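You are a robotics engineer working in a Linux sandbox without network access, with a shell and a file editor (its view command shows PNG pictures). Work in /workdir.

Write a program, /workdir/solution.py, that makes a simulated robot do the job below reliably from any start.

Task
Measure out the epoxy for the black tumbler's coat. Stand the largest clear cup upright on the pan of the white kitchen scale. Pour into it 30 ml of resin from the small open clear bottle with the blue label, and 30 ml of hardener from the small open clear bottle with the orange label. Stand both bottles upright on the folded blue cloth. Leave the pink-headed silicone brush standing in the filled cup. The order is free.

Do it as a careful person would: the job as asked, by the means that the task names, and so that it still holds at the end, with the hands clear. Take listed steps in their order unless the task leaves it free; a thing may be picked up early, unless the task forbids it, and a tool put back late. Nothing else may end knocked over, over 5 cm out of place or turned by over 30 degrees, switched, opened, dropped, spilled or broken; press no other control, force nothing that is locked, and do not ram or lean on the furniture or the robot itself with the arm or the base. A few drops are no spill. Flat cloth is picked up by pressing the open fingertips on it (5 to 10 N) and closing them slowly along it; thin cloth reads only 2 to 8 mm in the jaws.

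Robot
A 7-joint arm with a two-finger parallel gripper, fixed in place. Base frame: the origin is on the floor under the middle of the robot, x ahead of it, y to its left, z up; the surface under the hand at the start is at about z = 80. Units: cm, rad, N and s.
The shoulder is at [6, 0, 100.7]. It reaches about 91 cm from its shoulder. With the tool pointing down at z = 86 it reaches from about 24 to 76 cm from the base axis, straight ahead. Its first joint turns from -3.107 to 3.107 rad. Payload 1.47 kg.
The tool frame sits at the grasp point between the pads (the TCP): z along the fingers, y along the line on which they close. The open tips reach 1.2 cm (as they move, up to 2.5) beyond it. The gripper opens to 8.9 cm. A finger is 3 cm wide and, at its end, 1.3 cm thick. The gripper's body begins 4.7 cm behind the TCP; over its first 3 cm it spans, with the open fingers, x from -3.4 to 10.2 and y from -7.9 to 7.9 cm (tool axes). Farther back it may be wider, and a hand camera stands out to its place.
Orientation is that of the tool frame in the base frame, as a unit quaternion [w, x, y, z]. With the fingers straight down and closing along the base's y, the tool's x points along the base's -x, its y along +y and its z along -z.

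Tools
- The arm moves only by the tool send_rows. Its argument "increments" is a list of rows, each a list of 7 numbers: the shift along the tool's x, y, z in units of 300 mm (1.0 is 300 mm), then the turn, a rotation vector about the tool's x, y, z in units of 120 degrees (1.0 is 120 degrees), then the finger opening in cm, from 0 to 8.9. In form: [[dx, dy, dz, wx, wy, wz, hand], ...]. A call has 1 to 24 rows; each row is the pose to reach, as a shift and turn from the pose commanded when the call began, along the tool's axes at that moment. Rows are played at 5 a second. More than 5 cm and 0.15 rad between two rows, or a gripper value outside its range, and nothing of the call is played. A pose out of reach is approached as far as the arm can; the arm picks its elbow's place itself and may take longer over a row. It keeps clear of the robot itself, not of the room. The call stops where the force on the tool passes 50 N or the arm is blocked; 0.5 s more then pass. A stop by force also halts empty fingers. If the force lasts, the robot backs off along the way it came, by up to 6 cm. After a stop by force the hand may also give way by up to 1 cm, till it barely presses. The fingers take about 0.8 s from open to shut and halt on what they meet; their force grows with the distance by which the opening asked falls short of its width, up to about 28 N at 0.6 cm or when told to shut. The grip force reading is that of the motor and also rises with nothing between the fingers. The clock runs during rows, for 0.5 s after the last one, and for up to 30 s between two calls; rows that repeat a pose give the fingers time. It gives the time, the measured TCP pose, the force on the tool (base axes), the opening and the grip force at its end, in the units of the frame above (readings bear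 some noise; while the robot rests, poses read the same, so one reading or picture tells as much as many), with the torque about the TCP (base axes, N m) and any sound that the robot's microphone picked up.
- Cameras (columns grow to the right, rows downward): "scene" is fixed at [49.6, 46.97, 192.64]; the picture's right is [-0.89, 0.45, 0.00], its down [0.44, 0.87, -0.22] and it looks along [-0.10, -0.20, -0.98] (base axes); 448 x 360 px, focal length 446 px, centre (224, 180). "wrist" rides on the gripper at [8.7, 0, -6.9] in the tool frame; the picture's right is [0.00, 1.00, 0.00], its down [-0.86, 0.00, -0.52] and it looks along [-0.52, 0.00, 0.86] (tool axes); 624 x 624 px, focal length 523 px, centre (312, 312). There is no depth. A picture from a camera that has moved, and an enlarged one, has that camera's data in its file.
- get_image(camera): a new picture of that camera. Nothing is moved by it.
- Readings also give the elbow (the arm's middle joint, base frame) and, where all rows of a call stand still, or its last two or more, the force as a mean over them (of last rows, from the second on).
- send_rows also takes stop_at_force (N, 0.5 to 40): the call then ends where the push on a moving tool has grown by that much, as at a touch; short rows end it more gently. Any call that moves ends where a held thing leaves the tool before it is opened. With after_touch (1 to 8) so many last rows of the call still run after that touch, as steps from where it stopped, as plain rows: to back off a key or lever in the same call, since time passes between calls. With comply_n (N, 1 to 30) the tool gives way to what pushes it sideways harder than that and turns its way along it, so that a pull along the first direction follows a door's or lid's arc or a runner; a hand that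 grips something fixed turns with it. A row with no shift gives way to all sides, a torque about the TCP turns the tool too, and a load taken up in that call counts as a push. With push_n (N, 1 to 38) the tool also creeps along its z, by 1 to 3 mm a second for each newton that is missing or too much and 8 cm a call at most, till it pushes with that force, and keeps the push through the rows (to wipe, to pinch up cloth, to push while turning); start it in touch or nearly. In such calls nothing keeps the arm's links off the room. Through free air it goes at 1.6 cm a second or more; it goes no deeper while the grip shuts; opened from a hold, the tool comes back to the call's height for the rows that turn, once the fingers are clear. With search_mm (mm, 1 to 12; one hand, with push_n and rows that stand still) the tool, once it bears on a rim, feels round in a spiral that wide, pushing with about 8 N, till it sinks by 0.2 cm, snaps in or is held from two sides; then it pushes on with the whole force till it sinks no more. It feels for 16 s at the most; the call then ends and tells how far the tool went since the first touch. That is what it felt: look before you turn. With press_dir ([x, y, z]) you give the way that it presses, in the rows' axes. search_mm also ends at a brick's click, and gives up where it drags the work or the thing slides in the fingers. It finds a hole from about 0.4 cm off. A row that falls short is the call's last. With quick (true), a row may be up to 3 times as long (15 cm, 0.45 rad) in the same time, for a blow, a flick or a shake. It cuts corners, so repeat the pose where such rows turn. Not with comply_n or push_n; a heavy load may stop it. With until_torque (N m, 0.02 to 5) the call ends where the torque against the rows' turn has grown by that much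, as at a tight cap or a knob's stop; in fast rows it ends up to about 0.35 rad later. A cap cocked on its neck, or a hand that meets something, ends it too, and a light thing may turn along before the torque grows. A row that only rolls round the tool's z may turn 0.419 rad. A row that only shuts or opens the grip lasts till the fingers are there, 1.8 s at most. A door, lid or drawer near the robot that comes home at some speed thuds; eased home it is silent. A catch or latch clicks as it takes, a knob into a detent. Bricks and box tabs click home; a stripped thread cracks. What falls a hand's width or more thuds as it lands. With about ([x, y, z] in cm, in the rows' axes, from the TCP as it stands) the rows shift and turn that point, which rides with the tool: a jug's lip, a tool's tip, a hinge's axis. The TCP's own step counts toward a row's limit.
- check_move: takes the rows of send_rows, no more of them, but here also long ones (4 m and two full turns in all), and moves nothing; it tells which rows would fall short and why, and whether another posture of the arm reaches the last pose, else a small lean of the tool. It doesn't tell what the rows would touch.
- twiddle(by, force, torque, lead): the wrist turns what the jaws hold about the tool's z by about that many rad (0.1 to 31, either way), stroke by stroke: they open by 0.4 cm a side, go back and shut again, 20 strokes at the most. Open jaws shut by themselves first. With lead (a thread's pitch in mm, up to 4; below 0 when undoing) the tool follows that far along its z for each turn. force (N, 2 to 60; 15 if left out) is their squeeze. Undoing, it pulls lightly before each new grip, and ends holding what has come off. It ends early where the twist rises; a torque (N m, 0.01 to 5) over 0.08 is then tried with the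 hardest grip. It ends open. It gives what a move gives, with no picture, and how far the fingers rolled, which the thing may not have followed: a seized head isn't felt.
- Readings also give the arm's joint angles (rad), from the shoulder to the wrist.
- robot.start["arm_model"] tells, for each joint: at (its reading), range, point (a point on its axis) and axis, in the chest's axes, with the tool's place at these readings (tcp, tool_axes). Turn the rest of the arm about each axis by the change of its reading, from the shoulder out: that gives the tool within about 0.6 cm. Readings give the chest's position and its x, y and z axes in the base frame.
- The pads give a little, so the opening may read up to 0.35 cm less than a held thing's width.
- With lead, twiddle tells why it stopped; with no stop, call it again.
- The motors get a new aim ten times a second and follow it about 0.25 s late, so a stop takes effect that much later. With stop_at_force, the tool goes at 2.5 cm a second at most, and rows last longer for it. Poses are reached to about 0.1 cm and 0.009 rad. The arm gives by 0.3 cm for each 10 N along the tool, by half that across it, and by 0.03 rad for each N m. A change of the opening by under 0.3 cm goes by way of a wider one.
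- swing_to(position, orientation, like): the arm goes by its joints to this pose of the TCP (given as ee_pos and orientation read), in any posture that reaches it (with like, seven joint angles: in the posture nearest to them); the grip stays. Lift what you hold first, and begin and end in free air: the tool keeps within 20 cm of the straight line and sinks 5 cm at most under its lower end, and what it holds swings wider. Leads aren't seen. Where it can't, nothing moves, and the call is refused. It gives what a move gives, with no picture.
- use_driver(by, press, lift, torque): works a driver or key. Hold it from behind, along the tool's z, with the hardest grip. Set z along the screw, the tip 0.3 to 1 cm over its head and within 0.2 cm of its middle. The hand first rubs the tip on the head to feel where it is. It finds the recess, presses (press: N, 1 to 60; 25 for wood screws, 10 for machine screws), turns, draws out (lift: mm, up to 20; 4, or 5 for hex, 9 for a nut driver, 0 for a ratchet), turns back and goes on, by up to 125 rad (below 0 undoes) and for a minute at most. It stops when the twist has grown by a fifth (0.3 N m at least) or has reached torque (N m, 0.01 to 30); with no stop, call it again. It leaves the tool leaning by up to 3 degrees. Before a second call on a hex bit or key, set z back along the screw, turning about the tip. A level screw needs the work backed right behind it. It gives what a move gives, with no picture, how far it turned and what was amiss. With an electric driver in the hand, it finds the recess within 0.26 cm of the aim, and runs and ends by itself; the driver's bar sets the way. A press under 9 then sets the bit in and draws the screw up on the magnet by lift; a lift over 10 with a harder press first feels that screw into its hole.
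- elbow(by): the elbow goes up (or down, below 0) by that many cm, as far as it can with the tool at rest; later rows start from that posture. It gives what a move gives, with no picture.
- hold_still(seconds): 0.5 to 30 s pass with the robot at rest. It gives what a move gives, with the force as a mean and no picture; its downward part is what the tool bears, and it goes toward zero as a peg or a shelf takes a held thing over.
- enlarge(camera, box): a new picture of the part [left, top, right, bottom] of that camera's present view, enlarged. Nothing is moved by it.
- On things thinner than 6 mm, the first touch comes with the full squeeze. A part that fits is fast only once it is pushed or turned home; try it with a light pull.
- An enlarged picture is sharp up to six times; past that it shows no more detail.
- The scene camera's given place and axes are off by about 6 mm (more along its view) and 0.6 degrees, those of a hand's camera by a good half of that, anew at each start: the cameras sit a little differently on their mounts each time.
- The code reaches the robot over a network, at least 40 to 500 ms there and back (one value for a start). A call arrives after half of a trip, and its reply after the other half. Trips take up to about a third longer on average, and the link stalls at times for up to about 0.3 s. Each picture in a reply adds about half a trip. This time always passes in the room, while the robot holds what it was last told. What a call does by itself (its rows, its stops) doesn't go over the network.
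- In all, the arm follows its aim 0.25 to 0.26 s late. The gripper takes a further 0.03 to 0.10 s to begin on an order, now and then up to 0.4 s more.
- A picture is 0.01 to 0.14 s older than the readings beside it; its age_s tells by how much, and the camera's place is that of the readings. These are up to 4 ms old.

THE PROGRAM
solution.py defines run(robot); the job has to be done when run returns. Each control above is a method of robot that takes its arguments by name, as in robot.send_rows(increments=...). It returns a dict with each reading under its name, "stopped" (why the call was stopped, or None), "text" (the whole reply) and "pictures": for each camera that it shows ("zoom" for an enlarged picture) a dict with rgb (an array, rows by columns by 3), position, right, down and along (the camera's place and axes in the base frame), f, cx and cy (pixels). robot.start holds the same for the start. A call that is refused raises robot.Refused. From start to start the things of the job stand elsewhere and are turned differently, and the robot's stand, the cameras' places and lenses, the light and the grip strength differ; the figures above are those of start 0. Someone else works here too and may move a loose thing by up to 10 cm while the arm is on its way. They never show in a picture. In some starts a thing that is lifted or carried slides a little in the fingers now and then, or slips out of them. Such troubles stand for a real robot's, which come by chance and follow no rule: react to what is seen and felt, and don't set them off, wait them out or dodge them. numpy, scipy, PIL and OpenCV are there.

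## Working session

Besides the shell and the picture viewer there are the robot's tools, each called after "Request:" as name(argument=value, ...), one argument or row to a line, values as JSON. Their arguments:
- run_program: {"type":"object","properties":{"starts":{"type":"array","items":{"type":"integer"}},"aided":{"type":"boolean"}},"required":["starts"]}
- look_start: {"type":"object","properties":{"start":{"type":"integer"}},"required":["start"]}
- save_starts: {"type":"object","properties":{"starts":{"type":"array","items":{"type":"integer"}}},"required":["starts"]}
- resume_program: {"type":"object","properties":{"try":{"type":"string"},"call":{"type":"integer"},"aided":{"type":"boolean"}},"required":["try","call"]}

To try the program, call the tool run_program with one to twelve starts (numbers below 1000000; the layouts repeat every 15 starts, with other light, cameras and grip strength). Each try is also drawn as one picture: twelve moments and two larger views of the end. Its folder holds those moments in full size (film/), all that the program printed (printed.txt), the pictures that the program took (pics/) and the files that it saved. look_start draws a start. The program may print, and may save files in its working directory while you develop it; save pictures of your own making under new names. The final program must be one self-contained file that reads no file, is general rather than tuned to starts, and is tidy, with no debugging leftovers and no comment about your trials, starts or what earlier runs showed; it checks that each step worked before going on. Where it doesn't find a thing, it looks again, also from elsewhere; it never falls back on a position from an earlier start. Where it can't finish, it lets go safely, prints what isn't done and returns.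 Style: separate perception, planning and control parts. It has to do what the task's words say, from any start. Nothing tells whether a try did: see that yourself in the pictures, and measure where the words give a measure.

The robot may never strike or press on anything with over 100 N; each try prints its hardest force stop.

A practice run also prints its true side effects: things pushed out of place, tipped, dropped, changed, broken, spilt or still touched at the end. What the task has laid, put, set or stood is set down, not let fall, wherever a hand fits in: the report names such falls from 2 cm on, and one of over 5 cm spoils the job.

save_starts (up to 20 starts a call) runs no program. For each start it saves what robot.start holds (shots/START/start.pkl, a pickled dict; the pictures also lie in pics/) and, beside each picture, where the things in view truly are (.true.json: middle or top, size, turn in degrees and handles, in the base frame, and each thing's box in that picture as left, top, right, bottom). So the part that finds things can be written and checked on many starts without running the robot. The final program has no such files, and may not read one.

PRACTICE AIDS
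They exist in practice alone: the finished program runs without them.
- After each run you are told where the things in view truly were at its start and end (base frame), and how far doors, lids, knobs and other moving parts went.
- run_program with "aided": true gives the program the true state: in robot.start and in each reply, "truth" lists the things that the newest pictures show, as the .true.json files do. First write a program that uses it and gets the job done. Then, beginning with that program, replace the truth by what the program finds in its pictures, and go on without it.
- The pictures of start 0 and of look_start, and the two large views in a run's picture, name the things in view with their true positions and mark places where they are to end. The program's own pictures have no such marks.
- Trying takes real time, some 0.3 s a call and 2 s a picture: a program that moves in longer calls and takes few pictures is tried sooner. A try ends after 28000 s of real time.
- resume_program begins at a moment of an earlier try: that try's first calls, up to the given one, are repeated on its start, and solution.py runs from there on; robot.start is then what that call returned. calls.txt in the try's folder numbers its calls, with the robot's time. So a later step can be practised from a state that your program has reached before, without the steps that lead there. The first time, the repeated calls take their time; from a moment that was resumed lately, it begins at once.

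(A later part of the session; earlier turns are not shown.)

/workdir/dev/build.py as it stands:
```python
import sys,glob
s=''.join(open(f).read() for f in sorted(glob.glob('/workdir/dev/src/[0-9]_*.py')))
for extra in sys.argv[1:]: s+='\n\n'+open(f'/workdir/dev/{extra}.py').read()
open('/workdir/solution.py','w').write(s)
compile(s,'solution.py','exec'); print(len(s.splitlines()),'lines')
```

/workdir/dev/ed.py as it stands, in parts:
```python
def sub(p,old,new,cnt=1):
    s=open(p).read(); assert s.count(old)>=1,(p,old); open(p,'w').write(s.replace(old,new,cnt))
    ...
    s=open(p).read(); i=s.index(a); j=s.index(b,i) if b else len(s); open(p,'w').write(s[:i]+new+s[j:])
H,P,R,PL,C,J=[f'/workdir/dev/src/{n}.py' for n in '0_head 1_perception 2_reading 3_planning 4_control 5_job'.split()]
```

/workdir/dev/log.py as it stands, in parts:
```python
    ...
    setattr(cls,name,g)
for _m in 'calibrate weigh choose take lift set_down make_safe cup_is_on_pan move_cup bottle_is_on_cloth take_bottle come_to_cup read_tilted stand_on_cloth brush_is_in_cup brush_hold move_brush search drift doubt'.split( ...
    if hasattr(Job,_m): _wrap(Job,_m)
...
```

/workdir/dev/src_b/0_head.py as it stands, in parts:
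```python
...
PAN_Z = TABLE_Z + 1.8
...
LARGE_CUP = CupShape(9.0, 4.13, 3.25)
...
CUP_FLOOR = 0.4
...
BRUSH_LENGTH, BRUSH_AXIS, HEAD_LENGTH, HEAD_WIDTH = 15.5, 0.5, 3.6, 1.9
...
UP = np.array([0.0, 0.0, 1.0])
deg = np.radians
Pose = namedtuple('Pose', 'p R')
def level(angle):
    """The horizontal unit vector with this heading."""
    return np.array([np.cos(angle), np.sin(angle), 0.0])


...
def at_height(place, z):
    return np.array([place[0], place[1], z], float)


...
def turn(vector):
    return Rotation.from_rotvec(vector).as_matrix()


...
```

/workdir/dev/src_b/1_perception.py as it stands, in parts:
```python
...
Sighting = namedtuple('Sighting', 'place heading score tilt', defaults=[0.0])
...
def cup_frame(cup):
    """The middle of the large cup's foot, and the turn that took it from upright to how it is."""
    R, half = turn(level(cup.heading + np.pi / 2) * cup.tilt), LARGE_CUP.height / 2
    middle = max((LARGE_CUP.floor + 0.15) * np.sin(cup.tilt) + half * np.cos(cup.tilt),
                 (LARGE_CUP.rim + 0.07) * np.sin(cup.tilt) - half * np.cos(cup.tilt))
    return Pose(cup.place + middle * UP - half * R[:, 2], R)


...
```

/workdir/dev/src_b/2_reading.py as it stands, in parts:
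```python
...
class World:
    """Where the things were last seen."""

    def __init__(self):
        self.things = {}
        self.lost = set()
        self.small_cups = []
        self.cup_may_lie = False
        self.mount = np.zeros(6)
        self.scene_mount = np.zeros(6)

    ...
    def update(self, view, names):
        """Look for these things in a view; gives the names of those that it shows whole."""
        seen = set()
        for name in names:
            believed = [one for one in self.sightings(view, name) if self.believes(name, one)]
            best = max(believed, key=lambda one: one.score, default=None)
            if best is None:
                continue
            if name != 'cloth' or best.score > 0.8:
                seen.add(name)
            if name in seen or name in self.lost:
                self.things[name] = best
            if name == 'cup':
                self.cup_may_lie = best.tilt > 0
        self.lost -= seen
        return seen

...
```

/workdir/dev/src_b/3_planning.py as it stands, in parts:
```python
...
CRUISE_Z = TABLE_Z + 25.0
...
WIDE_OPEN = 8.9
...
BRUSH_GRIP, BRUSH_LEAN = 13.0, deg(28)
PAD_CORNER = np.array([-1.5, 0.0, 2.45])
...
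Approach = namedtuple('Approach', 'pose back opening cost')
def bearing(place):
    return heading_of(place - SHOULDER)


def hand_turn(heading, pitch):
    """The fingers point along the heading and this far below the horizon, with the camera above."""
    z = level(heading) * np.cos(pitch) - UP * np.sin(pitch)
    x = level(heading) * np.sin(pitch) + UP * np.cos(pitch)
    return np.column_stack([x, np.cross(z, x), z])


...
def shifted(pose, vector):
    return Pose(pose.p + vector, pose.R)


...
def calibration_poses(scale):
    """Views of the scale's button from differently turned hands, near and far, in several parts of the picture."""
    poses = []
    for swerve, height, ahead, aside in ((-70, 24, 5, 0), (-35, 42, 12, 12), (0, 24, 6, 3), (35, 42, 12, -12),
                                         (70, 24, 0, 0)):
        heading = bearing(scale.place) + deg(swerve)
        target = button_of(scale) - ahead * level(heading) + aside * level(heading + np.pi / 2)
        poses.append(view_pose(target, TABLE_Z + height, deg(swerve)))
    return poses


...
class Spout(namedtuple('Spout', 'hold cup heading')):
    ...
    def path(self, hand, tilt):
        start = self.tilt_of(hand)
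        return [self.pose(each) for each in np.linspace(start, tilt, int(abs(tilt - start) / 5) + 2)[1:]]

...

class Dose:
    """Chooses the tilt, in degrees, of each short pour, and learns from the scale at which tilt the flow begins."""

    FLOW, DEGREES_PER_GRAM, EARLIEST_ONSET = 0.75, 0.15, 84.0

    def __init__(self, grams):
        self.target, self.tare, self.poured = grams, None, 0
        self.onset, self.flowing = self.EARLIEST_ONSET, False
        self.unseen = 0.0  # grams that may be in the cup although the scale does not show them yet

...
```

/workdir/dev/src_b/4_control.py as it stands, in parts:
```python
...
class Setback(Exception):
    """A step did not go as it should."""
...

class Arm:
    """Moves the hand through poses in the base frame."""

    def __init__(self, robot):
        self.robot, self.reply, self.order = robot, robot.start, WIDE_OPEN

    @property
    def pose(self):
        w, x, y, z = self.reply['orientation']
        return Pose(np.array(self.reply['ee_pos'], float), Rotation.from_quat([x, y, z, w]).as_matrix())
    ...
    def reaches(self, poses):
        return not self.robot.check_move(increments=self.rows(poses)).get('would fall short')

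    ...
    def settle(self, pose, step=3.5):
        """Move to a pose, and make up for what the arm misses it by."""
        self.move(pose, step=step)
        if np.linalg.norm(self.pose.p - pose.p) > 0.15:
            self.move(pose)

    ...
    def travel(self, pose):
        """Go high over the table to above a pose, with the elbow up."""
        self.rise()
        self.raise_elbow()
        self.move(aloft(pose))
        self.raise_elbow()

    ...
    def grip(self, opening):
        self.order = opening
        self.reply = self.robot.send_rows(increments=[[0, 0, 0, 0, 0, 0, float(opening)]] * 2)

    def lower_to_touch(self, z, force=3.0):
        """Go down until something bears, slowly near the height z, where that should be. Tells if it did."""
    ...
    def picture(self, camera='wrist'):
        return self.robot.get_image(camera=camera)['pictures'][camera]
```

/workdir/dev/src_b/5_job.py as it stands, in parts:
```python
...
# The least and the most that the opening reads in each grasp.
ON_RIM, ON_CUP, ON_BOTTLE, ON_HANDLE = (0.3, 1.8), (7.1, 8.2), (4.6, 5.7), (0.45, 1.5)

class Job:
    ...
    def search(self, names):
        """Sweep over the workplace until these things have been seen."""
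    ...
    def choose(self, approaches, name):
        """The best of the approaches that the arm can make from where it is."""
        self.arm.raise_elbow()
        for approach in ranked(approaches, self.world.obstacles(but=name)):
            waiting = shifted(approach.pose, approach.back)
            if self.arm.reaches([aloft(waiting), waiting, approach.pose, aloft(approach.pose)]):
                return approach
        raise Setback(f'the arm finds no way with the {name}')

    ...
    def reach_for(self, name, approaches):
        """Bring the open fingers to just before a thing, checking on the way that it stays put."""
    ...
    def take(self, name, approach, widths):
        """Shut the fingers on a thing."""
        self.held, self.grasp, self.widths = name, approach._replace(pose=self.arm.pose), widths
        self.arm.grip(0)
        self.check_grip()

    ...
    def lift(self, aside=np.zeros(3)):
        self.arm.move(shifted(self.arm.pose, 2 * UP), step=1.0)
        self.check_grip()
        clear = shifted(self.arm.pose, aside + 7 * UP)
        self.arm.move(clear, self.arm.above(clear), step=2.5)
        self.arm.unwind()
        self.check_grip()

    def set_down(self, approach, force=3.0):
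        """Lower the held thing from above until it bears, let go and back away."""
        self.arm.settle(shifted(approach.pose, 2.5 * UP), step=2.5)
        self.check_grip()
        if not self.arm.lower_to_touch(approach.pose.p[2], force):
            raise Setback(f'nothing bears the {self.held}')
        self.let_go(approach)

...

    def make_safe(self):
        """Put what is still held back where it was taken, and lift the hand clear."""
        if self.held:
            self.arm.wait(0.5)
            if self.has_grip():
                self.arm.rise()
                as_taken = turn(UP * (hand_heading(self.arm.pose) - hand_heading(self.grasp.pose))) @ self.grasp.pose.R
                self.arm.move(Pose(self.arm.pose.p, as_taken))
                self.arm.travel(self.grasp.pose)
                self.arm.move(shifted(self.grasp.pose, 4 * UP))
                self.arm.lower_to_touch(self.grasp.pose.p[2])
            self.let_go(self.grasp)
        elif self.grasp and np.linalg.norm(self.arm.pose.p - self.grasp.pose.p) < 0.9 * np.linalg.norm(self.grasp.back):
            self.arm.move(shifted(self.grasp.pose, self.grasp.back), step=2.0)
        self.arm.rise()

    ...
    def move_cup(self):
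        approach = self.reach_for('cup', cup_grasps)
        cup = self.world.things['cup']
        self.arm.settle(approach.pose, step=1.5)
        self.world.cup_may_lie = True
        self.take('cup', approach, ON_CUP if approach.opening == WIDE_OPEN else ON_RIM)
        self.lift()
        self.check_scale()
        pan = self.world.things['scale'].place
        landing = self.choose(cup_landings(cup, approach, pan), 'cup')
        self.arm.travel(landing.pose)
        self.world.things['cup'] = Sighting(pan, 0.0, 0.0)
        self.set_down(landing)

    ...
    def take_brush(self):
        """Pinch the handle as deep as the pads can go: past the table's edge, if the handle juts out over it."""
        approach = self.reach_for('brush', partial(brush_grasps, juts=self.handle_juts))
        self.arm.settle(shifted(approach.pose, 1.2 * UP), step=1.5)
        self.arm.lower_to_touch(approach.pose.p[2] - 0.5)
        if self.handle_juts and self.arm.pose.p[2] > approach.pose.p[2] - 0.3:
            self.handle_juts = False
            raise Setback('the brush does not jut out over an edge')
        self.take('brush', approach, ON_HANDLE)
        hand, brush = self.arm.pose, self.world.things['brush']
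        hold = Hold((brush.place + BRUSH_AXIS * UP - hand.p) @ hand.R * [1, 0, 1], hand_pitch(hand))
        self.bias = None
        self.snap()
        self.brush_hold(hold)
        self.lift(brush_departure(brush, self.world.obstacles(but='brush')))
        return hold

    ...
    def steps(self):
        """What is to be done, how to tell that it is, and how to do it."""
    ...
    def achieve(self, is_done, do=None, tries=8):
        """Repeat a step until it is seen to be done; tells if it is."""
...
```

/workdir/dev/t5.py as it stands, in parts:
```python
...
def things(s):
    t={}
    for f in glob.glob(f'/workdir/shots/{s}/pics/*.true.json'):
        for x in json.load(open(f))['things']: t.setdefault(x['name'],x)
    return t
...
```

View /workdir/view/pv1.png

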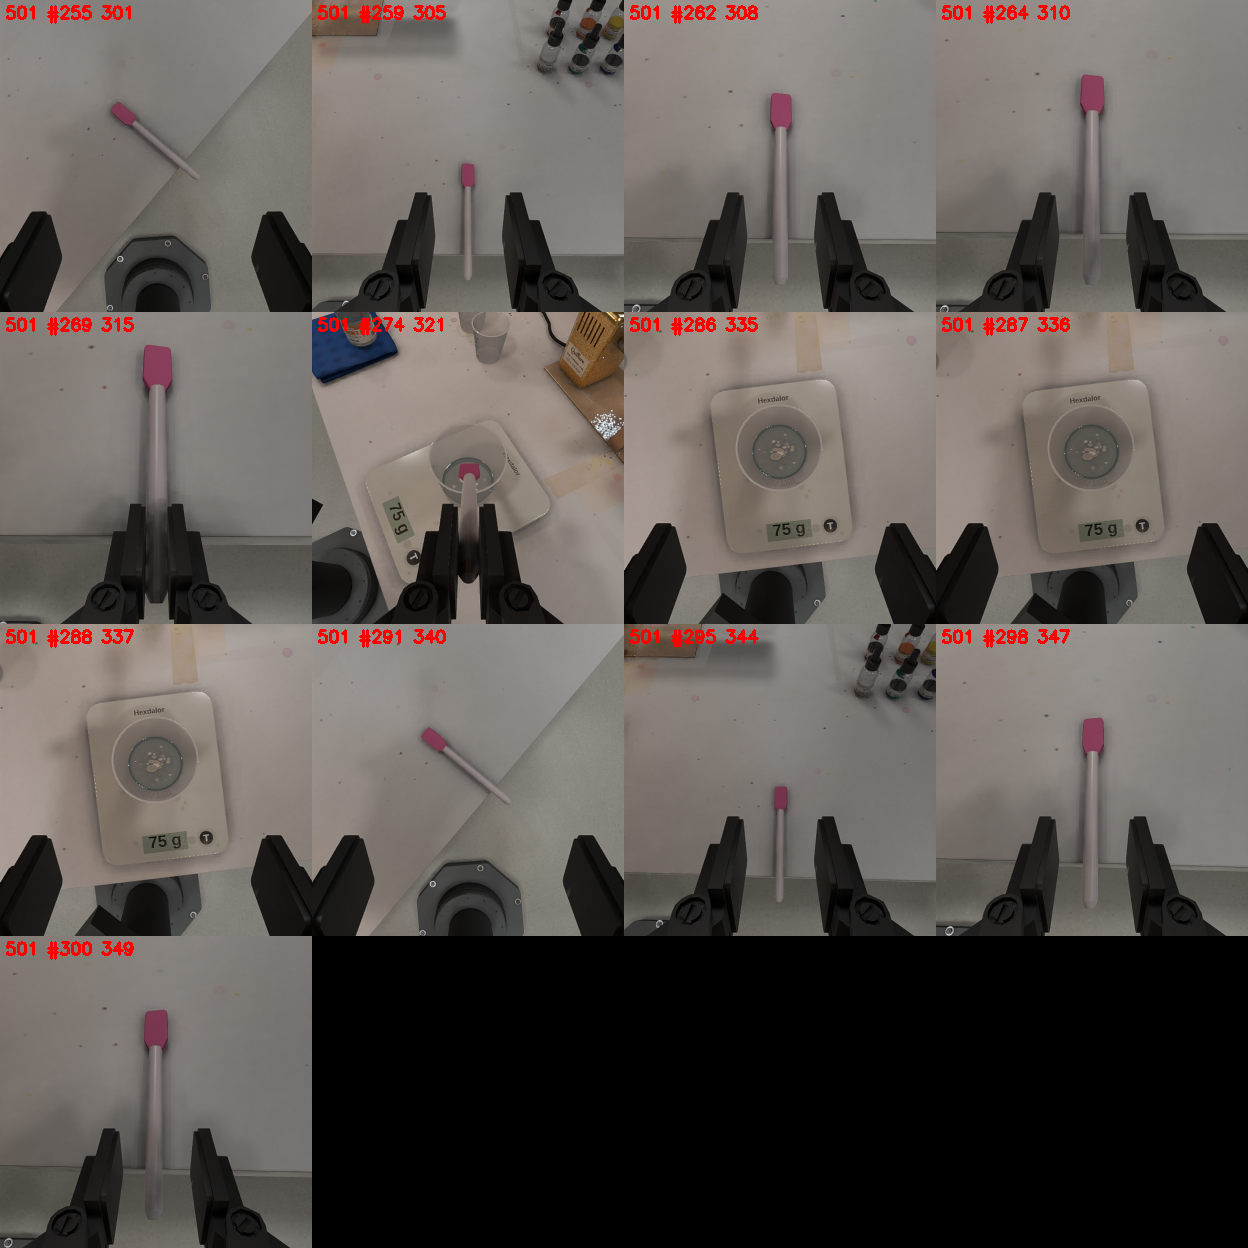

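View /workdir/view/pv3.png

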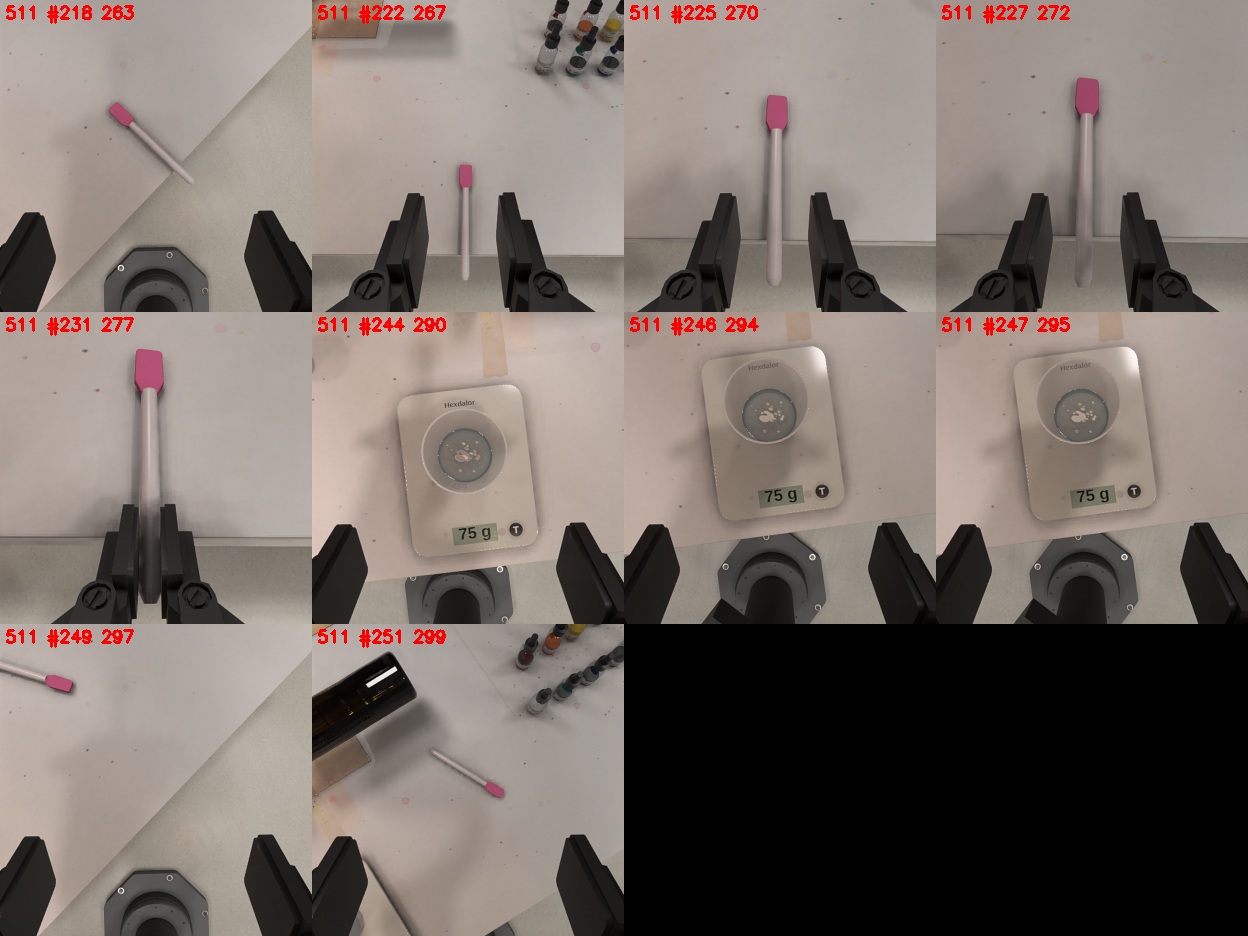

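```bash
cd /workdir; for r in 043_start12 043_start205 043_start3 044_start1 044_start200 044_start306 044_start7 045_start1 041_start200; do echo "=== $r"; cat runs/$r/printed.txt | grep -v "^find\|^stand the cup" | cut -c1-70 | tr '\n' '|'; echo; python3 - <<EOF
import re
L=open('runs/$r/log.txt').read().splitlines()
for i,l in enumerate(L):
    if ('held thing left' in l or re.search(r' o=0\.0\d? ',l)) and '#' in l:
        j=max(k for k in range(i) if L[k].startswith('> take'))
        if 'brush' not in L[j]: continue
        if any(re.search(r' o=0\.0\d? ',x) for x in L[j:i]): continue
        for x in L[j:i+4]:
            if '#' in x and 'send' in x: print('   ',re.sub(r' F=.*?q=\[.*?\]','',x)[:110])
            elif 'TRUE silic' in x: print('   ',x[:110])
        print()
EOF
done
```

```text
=== 043_start12
0 took with pitch 35 depth 0.74 laid at [65.62  5.98 80.  ] turned -7|1 Setback stopped in row 9: the held thing left the tool; the commande|2 took with pitch 35 depth -0.01 laid at [66.29 16.67 80.  ] turned 30|3 took with pitch 35 depth -0.02 laid at [70.38  2.59 80.  ] turned -1|stand the brush in the cup True pitch 35|
      #107 send_ n=2 t=172.6 p=[55.02, -3.21, 82.67] o=1.07   ELB 128.24
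        TRUE silicone brush [59.8  0.9 80.5] -> [59.8  1.1 82.5] -49.0 90
      #109 send_ n=2 t=174.0 p=[54.97, -3.11, 84.64] o=1.07   ELB 128.64
        TRUE silicone brush [59.8  1.1 82.5] -> [59.8  1.1 80.6] -50.0 90
      #110 send_ n=12 t=176.3 p=[59.65, 1.02, 95.74] o=0.03 stopped in row 9: the held thing left the tool; the co
      #112 send_ n=2 t=178.9 p=[59.65, 0.79, 95.6] o=3.4   ELB 128.54

=== 043_start205
0 Setback stopped in row 6: the held thing left the tool; the commande|1 took with pitch 35 depth -0.01 laid at [72.7  9.  80. ] turned -16|2 took with pitch 35 depth -0.03 laid at [66.49 26.35 80.  ] turned 34|3 took with pitch 35 depth -0.03 laid at [70.86  7.64 80.  ] turned -1|stand the brush in the cup True pitch 55|
      #76 send_ n=2 t=125.1 p=[56.02, -2.01, 81.82] o=1.07   ELB 127.31
        TRUE silicone brush [60.6  2.7 80.6] -> [60.7  2.6 82.6] -44.0 89
      #78 send_ n=2 t=126.4 p=[56.09, -2.12, 83.86] o=1.07   ELB 127.81
        TRUE silicone brush [60.7  2.6 82.6] -> [62.7  5.1 98.8] -52.0 34
      #79 send_ n=12 t=129.6 p=[60.78, 3.12, 104.91] o=1.07   ELB 127.76
        TRUE silicone brush [62.7  5.1 98.8] -> [ 73.3  11.8 103.6] -28.0 86
      #81 send_ n=9 t=132.2 p=[70.24, 5.95, 105.18] o=1.07   ELB 126.52
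        TRUE silicone brush [ 73.3  11.8 103.6] -> [74.8 13.2 80.6] -20.0 90
      #82 send_ n=6 t=134.4 p=[69.87, 6.14, 84.38] o=0.0 stopped in row 6: the held thing left the tool; the comma
      #84 send_ n=2 t=137.0 p=[69.89, 6.09, 84.39] o=3.41   ELB 121.47

=== 043_start3
0 took with pitch 35 depth 1.08 laid at [79.23 12.3  80.  ] turned 1|1 took with pitch 35 depth -0.02 laid at [76.11 10.63 80.  ] turned -1|2 Setback the brush is not in the fingers|3 took with pitch 35 depth -0.03 laid at [73.77 17.29 80.  ] turned 15|stand the brush in the cup True pitch 35|
      #133 send_ n=2 t=216.7 p=[64.07, 3.42, 82.68] o=1.08   ELB 125.97
      #135 send_ n=2 t=218.2 p=[64.03, 3.39, 84.66] o=0.0   ELB 126.53
      #137 send_ n=2 t=221.2 p=[64.05, 3.39, 84.66] o=3.41   ELB 126.74

=== 044_start1
0 took with pitch 35 depth 0.87 laid at [78.98  7.39 80.  ] turned -19|1 Setback stopped in row 1: the held thing left the tool; the commande|2 Setback the brush is not to be seen|3 Setback the brush is not to be seen|Setback: the brush is not to be seen|Setback: the brush is not to be seen|stand the brush in the cup False pitch 35|
      #104 send_ n=2 t=159.8 p=[66.6, 0.9, 82.67] o=1.07   ELB 124.67
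        TRUE silicone brush [72.3  4.  80.5] -> [72.3  4.  82.5] -61.0 90
      #106 send_ n=2 t=161.1 p=[66.6, 0.83, 84.62] o=1.07   ELB 125.79
        TRUE silicone brush [72.3  4.  82.5] -> [70.5  5.  98.4] -55.0 35
      #108 send_ n=12 t=164.3 p=[68.77, 3.99, 104.95] o=1.07   ELB 121.32
        TRUE silicone brush [70.5  5.  98.5] -> [58.6 -4.1 80.7] -50.0 145
        TRUE silicone brush [58.6 -4.1 80.7] -> [-31.2 -53.1   3.6] -165.0 115
      #111 send_ n=10 t=166.6 p=[68.81, 3.87, 105.01] o=0.01 stopped in row 1: the held thing left the tool; the c
        TRUE silicone brush [-31.2 -53.1   3.6] -> [-30.8 -54.3   0.6] -169.0 90

=== 044_start200
0 Setback stopped in row 1: the held thing left the tool; the commande|1 took with pitch 35 depth -0.00 laid at [73.93 10.97 80.  ] turned -7|2 took with pitch 35 depth -0.02 laid at [76.67  2.19 80.  ] turned -8|3 took with pitch 72 depth -0.01 laid at [67.28  9.84 80.  ] turned 6|Setback: stopped in row 9: the held thing left the tool; the commanded|stand the brush in the cup True pitch 35|
      #77 send_ n=2 t=147.2 p=[56.21, -9.06, 81.97] o=1.09   ELB 126.0
        TRUE silicone brush [60.7 -4.4 80.6] -> [60.6 -4.4 82.6] -44.0 90
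      #79 send_ n=2 t=149.2 p=[56.15, -9.04, 83.99] o=1.09   ELB 126.84
        TRUE silicone brush [60.6 -4.4 82.6] -> [62.7 -2.3 98.5] -52.0 31
      #80 send_ n=13 t=152.7 p=[61.09, -3.97, 104.93] o=1.09   ELB 127.59
        TRUE silicone brush [62.7 -2.3 98.6] -> [65.3 -1.9 80.6] -41.0 90
      #83 send_ n=9 t=156.9 p=[64.04, -8.67, 105.0] o=0.0   ELB 129.29
      #85 send_ n=6 t=159.1 p=[64.02, -8.9, 104.99] o=0.0 stopped in row 1: the held thing left the tool; the comm

      #193 send_ n=2 t=336.9 p=[58.9, -1.61, 82.69] o=1.11   ELB 124.95
        TRUE silicone brush [62.7  3.7 80.6] -> [62.8  3.8 82.4] -36.0 89
      #195 send_ n=2 t=338.8 p=[59.02, -1.49, 84.58] o=1.11   ELB 125.6
        TRUE silicone brush [62.8  3.8 82.4] -> [62.6  3.8 80.6] -36.0 90
      #196 send_ n=12 t=341.4 p=[62.18, 3.57, 94.96] o=0.03 stopped in row 9: the held thing left the tool; the co
      #198 send_ n=2 t=344.4 p=[62.22, 3.1, 94.94] o=3.43   ELB 126.22

=== 044_start306
0 took with pitch 35 depth 0.87 laid at [76.12 -1.49 80.  ] turned -24|1 took with pitch 35 depth -0.00 laid at [59.18 15.62 80.  ] turned 44|2 took with pitch 72 depth -0.04 laid at [59.27 13.96 80.  ] turned 53|3 Setback stopped in row 4: the held thing left the tool; the commande|stand the brush in the cup True pitch 35|
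      #156 send_ n=2 t=224.1 p=[61.89, 0.26, 82.67] o=1.07   ELB 116.69
      #158 send_ n=2 t=225.2 p=[61.85, 0.24, 84.73] o=1.12   ELB 117.45
      #159 send_ n=12 t=226.4 p=[61.85, 2.1, 87.59] o=0.0 stopped in row 4: the held thing left the tool; the comm
      #161 send_ n=2 t=228.8 p=[61.63, 1.68, 87.08] o=3.4   ELB 120.97

=== 044_start7
0 took with pitch 35 depth 0.78 laid at [61.86 19.6  80.  ] turned 17|1 took with pitch 35 depth -0.01 laid at [65.17 22.03 80.  ] turned 22|2 took with pitch 35 depth -0.02 laid at [62.18  6.5  80.  ] turned -1|3 Setback the brush is not in the fingers|stand the brush in the cup True pitch 72|
      #156 send_ n=2 t=245.4 p=[57.66, 17.84, 82.81] o=0.0   ELB 124.18
      #158 send_ n=2 t=248.0 p=[57.66, 17.83, 82.81] o=3.41   ELB 124.22

=== 045_start1
0 took with pitch 35 depth 1.04 laid at [76.38  5.72 80.  ] turned -8|1 Setback the brush does not jut out over an edge|2 Setback stopped in row 2: the held thing left the tool; the commande|stand the brush in the cup True pitch 72|
      #120 send_ n=2 t=175.2 p=[66.4, -2.08, 82.85] o=1.12   ELB 124.3
      #122 send_ n=2 t=176.5 p=[66.5, -2.02, 84.73] o=0.55   ELB 124.91
      #124 send_ n=10 t=177.6 p=[66.66, -1.76, 85.07] o=0.01 stopped in row 2: the held thing left the tool; the c
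      #126 send_ n=2 t=180.2 p=[66.5, -1.97, 84.79] o=3.41   ELB 125.01

=== 041_start200
Setback: stopped in row 6: the held thing left the tool; the commanded|Setback: the cup is not where it was|stand the brush in the cup True|
```

```bash
cd /workdir; cat dev/ed.py; cat > /tmp/e.py <<'EOF'
import sys; sys.path.insert(0,'/workdir/dev')
from ed import *
sub(R,"""        self.things = {}
        self.lost""","""        self.things, self.first = {}, {}
        self.lost""")
sub(R,'''    """Where the things were last seen."""''','''    """Where the things were last seen, and where first."""''')
sub(R,"""                self.things[name] = best
""","""                self.things[name] = best
                self.first.setdefault(name, best)
""")
sub(PL,'''    poses = []
    for height, lean in ((CRUISE_Z - PAN_Z - 1.5, np.pi / 2), (LARGE_CUP.height + 2.5, BRUSH_LEAN + deg(22)),
                         (5.5, BRUSH_LEAN + deg(8)), (CUP_FLOOR + 1.8, BRUSH_LEAN), (CUP_FLOOR + 0.3, BRUSH_LEAN)):
''','''    poses = [Pose(at_height(cup - 11 * level(heading), CRUISE_Z), hand_turn(heading, min(hold.pitch, deg(55))))]
    for height, lean in ((LARGE_CUP.height + 2.5, BRUSH_LEAN + deg(22)), (5.5, BRUSH_LEAN + deg(8)),
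                         (CUP_FLOOR + 1.8, BRUSH_LEAN), (CUP_FLOOR + 0.3, BRUSH_LEAN)):
''')
sub(PL,'''class Dose:
''','''def slanted_grasps(middle, heading, point, opening, rolls):
    """Grasps of a lying thing from either end that bring a point of the hand to its middle. The flatter the hand,
    the farther the arm reaches."""
    for end, pitch, roll in product((0, np.pi), (72, 55, 38), rolls):
        R = turn(level(heading) * deg(roll)) @ hand_turn(heading + end, deg(pitch))
        yield Approach(Pose(middle - R @ point, R), -6 * R[:, 2], opening, (72 - pitch) / 15 + abs(roll) / 8)


def brush_fetches(brush):
    return slanted_grasps(brush.place - BRUSH_LENGTH / 2 * level(brush.heading), brush.heading, PAD_CORNER, 3.4, [0])


def cup_fetches(cup):
    foot, R = cup_frame(cup)
    middle = foot + LARGE_CUP.height / 2 * R[:, 2]
    return slanted_grasps(middle, cup.heading, [0, 0, 2.0], WIDE_OPEN, [0, 20, -20]) if cup.tilt else []


def layings(grasp, thing, spot, heading):
    """Ways to lay a thing, which was taken with this grasp, on the spot; best with this heading."""
    for angle in range(-180, 180, 20):
        yaw = turn(UP * (heading + deg(angle) - thing.heading))
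        pose = Pose(spot + yaw @ (grasp.pose.p - thing.place), yaw @ grasp.pose.R)
        yield Approach(pose, yaw @ grasp.back, grasp.opening, abs(angle) / 20)


class Dose:
''')
sub(C,'''class Arm:
''','''class OutOfReach(Setback):
    """The arm can make none of the ways to take or leave a thing."""


class Arm:
''')
sub(J,"raise Setback(f'the arm finds no way with the {name}')","raise OutOfReach(f'the arm finds no way with the {name}')")
sub(J,'''    def make_safe(self):
''','''    def fetch(self, name, approaches, widths, heading):
        """Lay a thing that has come to lie out of easy reach back where it was first seen."""
        approach = self.reach_for(name, approaches)
        self.arm.settle(shifted(approach.pose, 1.2 * UP), step=1.5)
        self.arm.lower_to_touch(approach.pose.p[2] + 0.4)
        self.take(name, approach, widths)
        self.lift()
        thing, spot = self.world.things[name], self.world.first[name].place
        landing = self.choose(layings(self.grasp, thing, spot, heading), name)
        self.arm.travel(landing.pose)
        self.world.things[name] = thing._replace(place=spot, heading=heading)
        self.set_down(landing)

    def make_safe(self):
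''')
sub(J,'''        approach = self.reach_for('cup', cup_grasps)
        cup =''','''        try:
            approach = self.reach_for('cup', cup_grasps)
        except OutOfReach:
            self.fetch('cup', cup_fetches, ON_CUP, bearing(self.world.first['cup'].place) + np.pi)
            approach = self.reach_for('cup', cup_grasps)
        cup =''')
sub(J,'''        approach = self.reach_for('brush', partial(brush_grasps, juts=self.handle_juts))
''','''        grasps = partial(brush_grasps, juts=self.handle_juts)
        try:
            approach = self.reach_for('brush', grasps)
        except OutOfReach:
            self.fetch('brush', brush_fetches, ON_HANDLE, self.world.first['brush'].heading)
            approach = self.reach_for('brush', grasps)
''')
sub(J,"(7.1, 8.2)","(6.8, 8.2)")
EOF
python3 /tmp/e.py; sed -i "s/move_brush search drift doubt'/move_brush search drift doubt fetch'/" dev/log.py
cat > dev/exp9.py <<'EOF'
def _run(robot):
    print(robot.start.get('text','')[:600])
    job=Job(robot); steps=list(job.steps())
    job.arm.grip(4.0)
    job.world.cup_may_lie=True
    if not hasattr(robot._r,'x'):
        FIRST=__FIRST__
        for k,v in FIRST.items(): job.world.first[k]=Sighting(np.array(v[0],float),deg(v[1]),1.0)
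    job.world.align_scene=lambda v:None
    class V(View):
        pass
    if 'scene' not in robot.start.get('pictures',{}): robot.start.setdefault('pictures',{})['scene']=job.arm.picture('scene')
    for k in __STEPS__: print(steps[k][0],job.achieve(*steps[k][1:]))
EOF
sed -e "s/__FIRST__/{'brush':([69.58,4.68,80],45)}/; s/__STEPS__/(0,1,4)/" dev/exp9.py > dev/exp9a.py
sed -e "s/__FIRST__/{'cup':([80.3,16.7,80],0)}/; s/__STEPS__/(0,1)/" dev/exp9.py > dev/exp9b.py
python3 dev/build.py log exp9a
```

```text
def sub(p,old,new,cnt=1):
    s=open(p).read(); assert s.count(old)>=1,(p,old); open(p,'w').write(s.replace(old,new,cnt))
def between(p,a,b,new):
    s=open(p).read(); i=s.index(a); j=s.index(b,i) if b else len(s); open(p,'w').write(s[:i]+new+s[j:])
H,P,R,PL,C,J=[f'/workdir/dev/src/{n}.py' for n in '0_head 1_perception 2_reading 3_planning 4_control 5_job'.split()]
1663 lines
```

Request:
resume_program(
  try="046_start511",
  call=237,
  aided=true,
)

```text
start 511: the program ran to its end; ended at 584 s after 89 calls; force stops 0; side effects: none; picture: runs/047_start511/film.png
truly, at the start (base frame, cm): large mixing cup middle [70.4, 16.4, 84.5], turned -97.0 degrees; kitchen scale pan top [46.5, 32.4, 81.8], turned -45.0 degrees; fast resin bottle middle [28.5, 35.9, 86.9], turned -128.0 degrees; folded cleaning cloth middle [18.0, 56.1, 81.0], turned -158.0 degrees; fast hardener bottle middle [56.5, 12.3, 86.9], turned -133.0 degrees; silicone brush middle [64.1, -0.8, 80.5], turned -45.0 degrees; big cup top [70.4, 16.4, 80.4], turned -97.0 degrees
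truly, at the end (base frame, cm): large mixing cup middle [46.6, 32.7, 86.3], turned -70.0 degrees; kitchen scale pan top [46.5, 32.4, 81.8], turned -45.0 degrees; fast resin bottle middle [13.8, 57.9, 88.9], turned -104.0 degrees; folded cleaning cloth middle [18.0, 56.1, 81.0], turned -158.0 degrees; fast hardener bottle middle [22.6, 54.2, 88.9], turned -62.0 degrees; silicone brush middle [47.3, 30.7, 89.0], turned 27.0 degrees; big cup top [46.6, 32.7, 82.2], turned -70.0 degrees; kitchen scale middle [45.2, 31.1, 80.9], turned -45.0 degrees; kitchen scale tare button middle [43.1, 21.2, 81.9], slid to -0.0 (shut 0.0, open 0.2); mixing cup middle [42.0, 59.1, 83.3], turned -48.0 degrees; turner switch middle [59.8, 60.4, 94.1], turned to -12.0 degrees (shut -12.0, open 12.0); drive socket middle [63.4, 56.8, 89.6], turned to 0.0 degrees (shut 0.0, open 360.0); cup turner middle [68.3, 51.9, 86.9], turned -45.0 degrees; turner arm middle [74.6, 45.6, 89.6], turned 135.0 degrees; mixing cup middle [36.7, 65.8, 83.3], turned -63.0 degrees
truly, parts that move: turner switch turns from -12 (shut) to 12 (open) degrees: -12 at the start, -12 to -12 on the way, -12 at the end; drive socket turns from 0 (shut) to 360 (open) degrees: 0 at the start, 0 to 0 on the way, 0 at the end; kitchen scale tare button slides from 0 (shut) to 2 (open) mm: -0 at the start, -0 to -0 on the way, -0 at the end
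time_s: 403.9
ee_pos: [51.61, 19.21, 104.89]
orientation: [-0.364, 0.549, 0.694, 0.29]
wrist_force: [-0.1, 3.3, -0.7]
ft_torque: [-0.11, -0.03, -0.01]
opening: 0.01
grip_force: 20.4
joint angles: [0.394, 0.138, -0.428, 1.873, 0.974, 1.548, -2.082]
elbow: [14.82, 1.37, 128.98]
joints allow a turn about the tool's z of: [5.061, -0.873]
chest position: [0.01, 0.03, 100.72]
chest axes: [[1.0, 0.0001, 0.0], [-0.0001, 1.0, -0.0003], [0.0, 0.0003, 1.0]]
heard: thud
stopped in row 10: the held thing left the tool; the commanded pose is now the measured one
find the things True
stand the cup on the scale True
Setback: the brush does not jut out over an edge
stand the brush in the cup True
```

```bash
cd /workdir; grep -n "move_brush" runs/047_start511/log.txt | head; sed -n '/> move_brush/,$p' runs/047_start511/log.txt | sed -E 's/ F=\[[^]]*\]//; s/ELB.*//' | cut -c1-170 | head -90; grep TRUE runs/047_start511/log.txt | head -3; python3 dev/build.py log exp9b
```

```text
59:> move_brush
102:> move_brush
> move_brush
  #36 image wrist
    saw cup [46.61 32.62 81.8 ] s=0.72 err=0.14 | brush [60.38 29.35 80.  ] s=0.29 err=0.14 | scale [46.66 32.45 81.8 ] s=0.93 err=0.16  1.8s
> weigh
< weigh 75
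  #37 swing n=0 t=498.2 p=[56.87, 19.79, 106.05] o=8.84 q=[ 0.38 -0.14 -0.01  2.14 -0.01  0.6   0.01]   
  #38 image wrist
    saw brush [60.46 29.37 80.  ] s=0.30 err=0.13 | scale [46.59 32.47 81.8 ] s=0.95 err=0.12  2.2s
> choose brush
< choose (array([63.76, 17.49, 82.79]), 89, 0.8)
  #40 send_ n=13 t=505.1 p=[62.75, 20.77, 105.0] o=3.4 q=[ 0.27  0.46 -0.06  1.21  0.34  1.49 -1.66]   
> drift brush
  #41 image wrist
    saw brush [60.44 29.41 80.  ] s=0.30 err=0.09 (of ('brush',)) 0.3s
< drift [-0.02  0.04  0.  ]
  #42 send_ n=5 t=507.7 p=[62.91, 20.88, 88.76] o=3.4 q=[ 0.27  0.54 -0.03  1.56  0.37  1.08 -1.78]   
> drift brush
  #43 image wrist
    saw brush [60.49 29.45 80.  ] s=0.30 err=0.10 (of ('brush',)) 0.2s
< drift [0.03 0.07 0.  ]
  #44 send_ n=2 t=509.8 p=[63.17, 19.72, 86.43] o=3.4 q=[ 0.25  0.56 -0.02  1.58  0.38  1.04 -1.81]   
> drift brush
  #45 image wrist
    saw brush [60.53 29.43 80.  ] s=0.28 err=0.15 (of ('brush',)) 0.2s
< drift [0.07 0.06 0.  ]
  #46 send_ n=3 t=511.8 p=[63.8, 17.48, 83.97] o=3.4 q=[ 0.21  0.6  -0.02  1.59  0.39  1.01 -1.87]   
  #47 send_ n=12 t=513.8 p=[63.77, 17.47, 82.82] o=3.4 q=[ 0.23  0.62 -0.05  1.6   0.41  0.99 -1.89] stopped in row 5: the force on the tool changed by as much as was ask
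> make_safe
  #48 send_ n=4 t=515.3 p=[62.89, 20.77, 88.74] o=3.4 q=[ 0.27  0.54 -0.04  1.56  0.38  1.08 -1.79]   
  #50 send_ n=5 t=518.3 p=[62.82, 20.8, 104.97] o=3.4 q=[ 0.24  0.47 -0.02  1.21  0.33  1.49 -1.66]   
> brush_is_in_cup
  #51 swing n=0 t=520.7 p=[41.93, 28.85, 105.9] o=3.4 q=[-0.11 -0.57  0.68  2.38  0.61  0.74 -0.45]   
  #52 elbow n=0 t=522.1 p=[41.92, 28.89, 105.89] o=3.4 q=[ 0.26 -0.47  0.38  2.4   0.31  0.66 -0.23]   SHORT row 1 
  #53 send_ n=2 t=523.9 p=[41.92, 28.88, 105.92] o=8.89 q=[ 0.26 -0.47  0.38  2.4   0.31  0.66 -0.23]   
  #54 image wrist
    saw cup [46.62 32.64 81.8 ] s=0.92 err=0.13 | brush [60.41 29.4  80.  ] s=0.23 err=0.09 | scale [46.66 32.45 81.8 ] s=0.93 err=0.17  2.1s
  #55 swing_to REFUSED it found no way there; nothing moved
  #56 send_ n=2 t=528.9 p=[38.56, 25.03, 106.11] o=8.89 q=[ 0.29 -0.66  0.32  2.53  0.33  0.73 -0.25]   
  #57 image wrist
    saw cup [46.61 32.63 81.8 ] s=0.78 err=0.13 | brush [60.37 29.37 80.  ] s=0.29 err=0.12 | scale [46.65 32.46 81.8 ] s=0.92 err=0.17  1.5s
> weigh
< weigh 75
< brush_is_in_cup False
> move_brush
  #58 image wrist
    saw cup [46.6  32.64 81.8 ] s=0.78 err=0.12 | brush [60.37 29.43 80.  ] s=0.29 err=0.06 | scale [46.65 32.47 81.8 ] s=0.92 err=0.16  1.7s
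> weigh
< weigh 75
  #59 swing n=0 t=536.4 p=[56.71, 19.83, 106.02] o=8.89 q=[ 0.36 -0.15  0.01  2.15 -0.    0.6   0.  ]   
  #60 image wrist
    saw brush [60.44 29.37 80.  ] s=0.30 err=0.12 | scale [46.59 32.49 81.8 ] s=0.95 err=0.12  2.0s
> choose brush
< choose (array([63.71, 17.49, 82.79]), 89, 0.8)
  #62 send_ n=13 t=543.8 p=[62.87, 20.82, 104.93] o=3.44 q=[ 0.26  0.47 -0.04  1.2   0.34  1.49 -1.65]   
> drift brush
  #63 image wrist
    saw brush [60.43 29.4  80.  ] s=0.30 err=0.10 (of ('brush',)) 0.2s
< drift [-0.01  0.02  0.  ]
  #64 send_ n=5 t=546.4 p=[62.75, 21.09, 88.88] o=3.44 q=[ 0.29  0.53 -0.05  1.57  0.39  1.09 -1.78]   
  #65 send_ n=1 t=547.5 p=[62.81, 20.75, 88.77] o=3.44 q=[ 0.29  0.53 -0.05  1.57  0.39  1.08 -1.79]   
> drift brush
  #66 image wrist
    saw brush [60.45 29.43 80.  ] s=0.30 err=0.08 (of ('brush',)) 0.2s
< drift [0.01 0.06 0.  ]
  #67 send_ n=2 t=549.3 p=[63.19, 19.59, 86.38] o=3.44 q=[ 0.27  0.56 -0.05  1.58  0.4   1.04 -1.83]   
> drift brush
  #68 image wrist
    saw brush [60.51 29.45 80.  ] s=0.28 err=0.12 (of ('brush',)) 0.2s
< drift [0.07 0.07 0.  ]
  #69 send_ n=3 t=551.4 p=[63.76, 17.51, 83.98] o=3.44 q=[ 0.23  0.6  -0.05  1.59  0.41  1.01 -1.88]   
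  #70 send_ n=12 t=553.3 p=[63.75, 17.48, 82.82] o=3.44 q=[ 0.23  0.62 -0.04  1.59  0.41  0.99 -1.89] stopped in row 5: the force on the tool changed by as much as was as
> take brush
  #71 send_ n=2 t=554.9 p=[63.67, 17.54, 82.86] o=1.08 q=[ 0.22  0.62 -0.04  1.6   0.41  0.99 -1.89]   
  #72 image wrist
> brush_hold
< brush_hold Hold(point=array([10.93,  0.  ,  6.15]), pitch=1.2477595779107755)
> lift
    TRUE silicone brush [62.4 22.  80.5] -> [62.4 22.  82.4] 16.0 90
  #73 send_ n=2 t=556.6 p=[63.69, 17.56, 84.73] o=1.08 q=[ 0.23  0.59 -0.04  1.59  0.4   1.03 -1.87]   
    TRUE silicone brush [62.4 22.  82.4] -> [ 60.8  28.7 102.6] 16.0 90
  #75 send_ n=10 t=559.7 p=[62.08, 24.26, 104.96] o=1.08 q=[ 0.29  0.48  0.    1.19  0.32  1.48 -1.59]   
    TRUE silicone brush [ 60.8  28.7 102.7] -> [ 48.4  27.1 104.2] 16.0 106
  #77 send_ n=4 t=561.6 p=[50.03, 22.3, 105.11] o=1.08 q=[ 0.17  0.05  0.02  1.83  0.61  1.38 -1.85]   
> drift cup
  #78 image wrist
    saw cup [46.62 32.65 81.8 ] s=0.75 err=0.13 (of ('cup',)) 1.1s
< drift [0.03 0.01 0.  ]
> brush_hold
< brush_hold Hold(point=array([10.89,  0.  ,  6.38]), pitch=1.2300152868373104)
    TRUE silicone brush [ 48.4  27.1 104.2] -> [47.8 28.9 98.3] 25.0 51
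    TRUE silicone brush [62.4 22.  80.5] -> [62.4 22.  82.4] 16.0 90
    TRUE silicone brush [62.4 22.  82.4] -> [ 60.8  28.7 102.6] 16.0 90
    TRUE silicone brush [ 60.8  28.7 102.7] -> [ 48.4  27.1 104.2] 16.0 106
1663 lines
```

Request:
resume_program(
  try="045_start4",
  call=49,
  aided=true,
)

```text
start 4: the program ran to its end; ended at 660 s after 328 calls; force stops 0; side effects: big cup tipped; picture: runs/048_start4/film.png
truly, at the start (base frame, cm): large mixing cup middle [80.3, 16.7, 84.5], turned 25.0 degrees; kitchen scale pan top [46.5, 39.5, 81.8], turned -45.0 degrees; fast resin bottle middle [30.5, 47.9, 86.9], turned 94.0 degrees; folded cleaning cloth middle [18.1, 61.5, 81.0], turned 142.0 degrees; fast hardener bottle middle [58.6, 25.8, 86.9], turned -71.0 degrees; silicone brush middle [64.1, 6.2, 80.5], turned -45.0 degrees; big cup top [80.3, 16.7, 80.4], turned 25.0 degrees; kitchen scale tare button middle [43.1, 28.2, 81.9], slid to -0.0 (shut 0.0, open 0.2); kitchen scale middle [45.2, 38.2, 80.9], turned -45.0 degrees
truly, at the end (base frame, cm): large mixing cup middle [84.8, -1.7, 83.7], turned 5.0 degrees; kitchen scale pan top [46.5, 39.5, 81.8], turned -45.0 degrees; fast resin bottle middle [30.5, 47.9, 86.9], turned 94.0 degrees; folded cleaning cloth middle [18.1, 61.5, 81.0], turned 142.0 degrees; fast hardener bottle middle [58.6, 25.8, 86.9], turned -71.0 degrees; silicone brush middle [64.1, 6.2, 80.5], turned -45.0 degrees; big cup top [84.6, 2.4, 83.4], turned 5.0 degrees; kitchen scale tare button middle [43.1, 28.2, 81.9], slid to -0.0 (shut 0.0, open 0.2); kitchen scale middle [45.2, 38.2, 80.9], turned -45.0 degrees; mixing cup middle [42.0, 66.1, 83.3], turned -48.0 degrees
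truly, parts that move: kitchen scale tare button slides from 0 (shut) to 2 (open) mm: -0 at the start, -0 to -0 on the way, -0 at the end; turner switch turns from -12 (shut) to 12 (open) degrees: -12 at the start, -12 to -12 on the way, -12 at the end
time_s: 85.4
ee_pos: [80.52, 12.77, 109.63]
orientation: [-0.063, 0.971, 0.096, 0.21]
wrist_force: [-0.5, -0.9, 1.0]
ft_torque: [0.02, -0.04, -0.01]
opening: 4.0
grip_force: 0.0
joint angles: [0.054, 0.935, 0.344, 0.44, -0.199, 1.354, 0.005]
elbow: [32.5, 3.33, 114.36]
out of reach, approached as far as the arm can: row 3 (row 3: the arm is stretched; short by 0.7 cm and 0.0 rad)
joints allow a turn about the tool's z of: [3.142, -3.142]
chest position: [0.01, -0.01, 100.71]
chest axes: [[1.0, 0.0, 0.0], [0.0, 1.0, 0.0], [0.0, 0.0, 1.0]]
find the things True
Setback: the cup is not where it was
Setback: the cup is not in the fingers
Setback: the arm finds no way with the cup
Setback: the arm finds no way with the cup
Setback: the arm finds no way with the cup
Setback: the arm finds no way with the cup
Setback: the arm finds no way with the cup
Setback: the arm finds no way with the cup
stand the cup on the scale False
```

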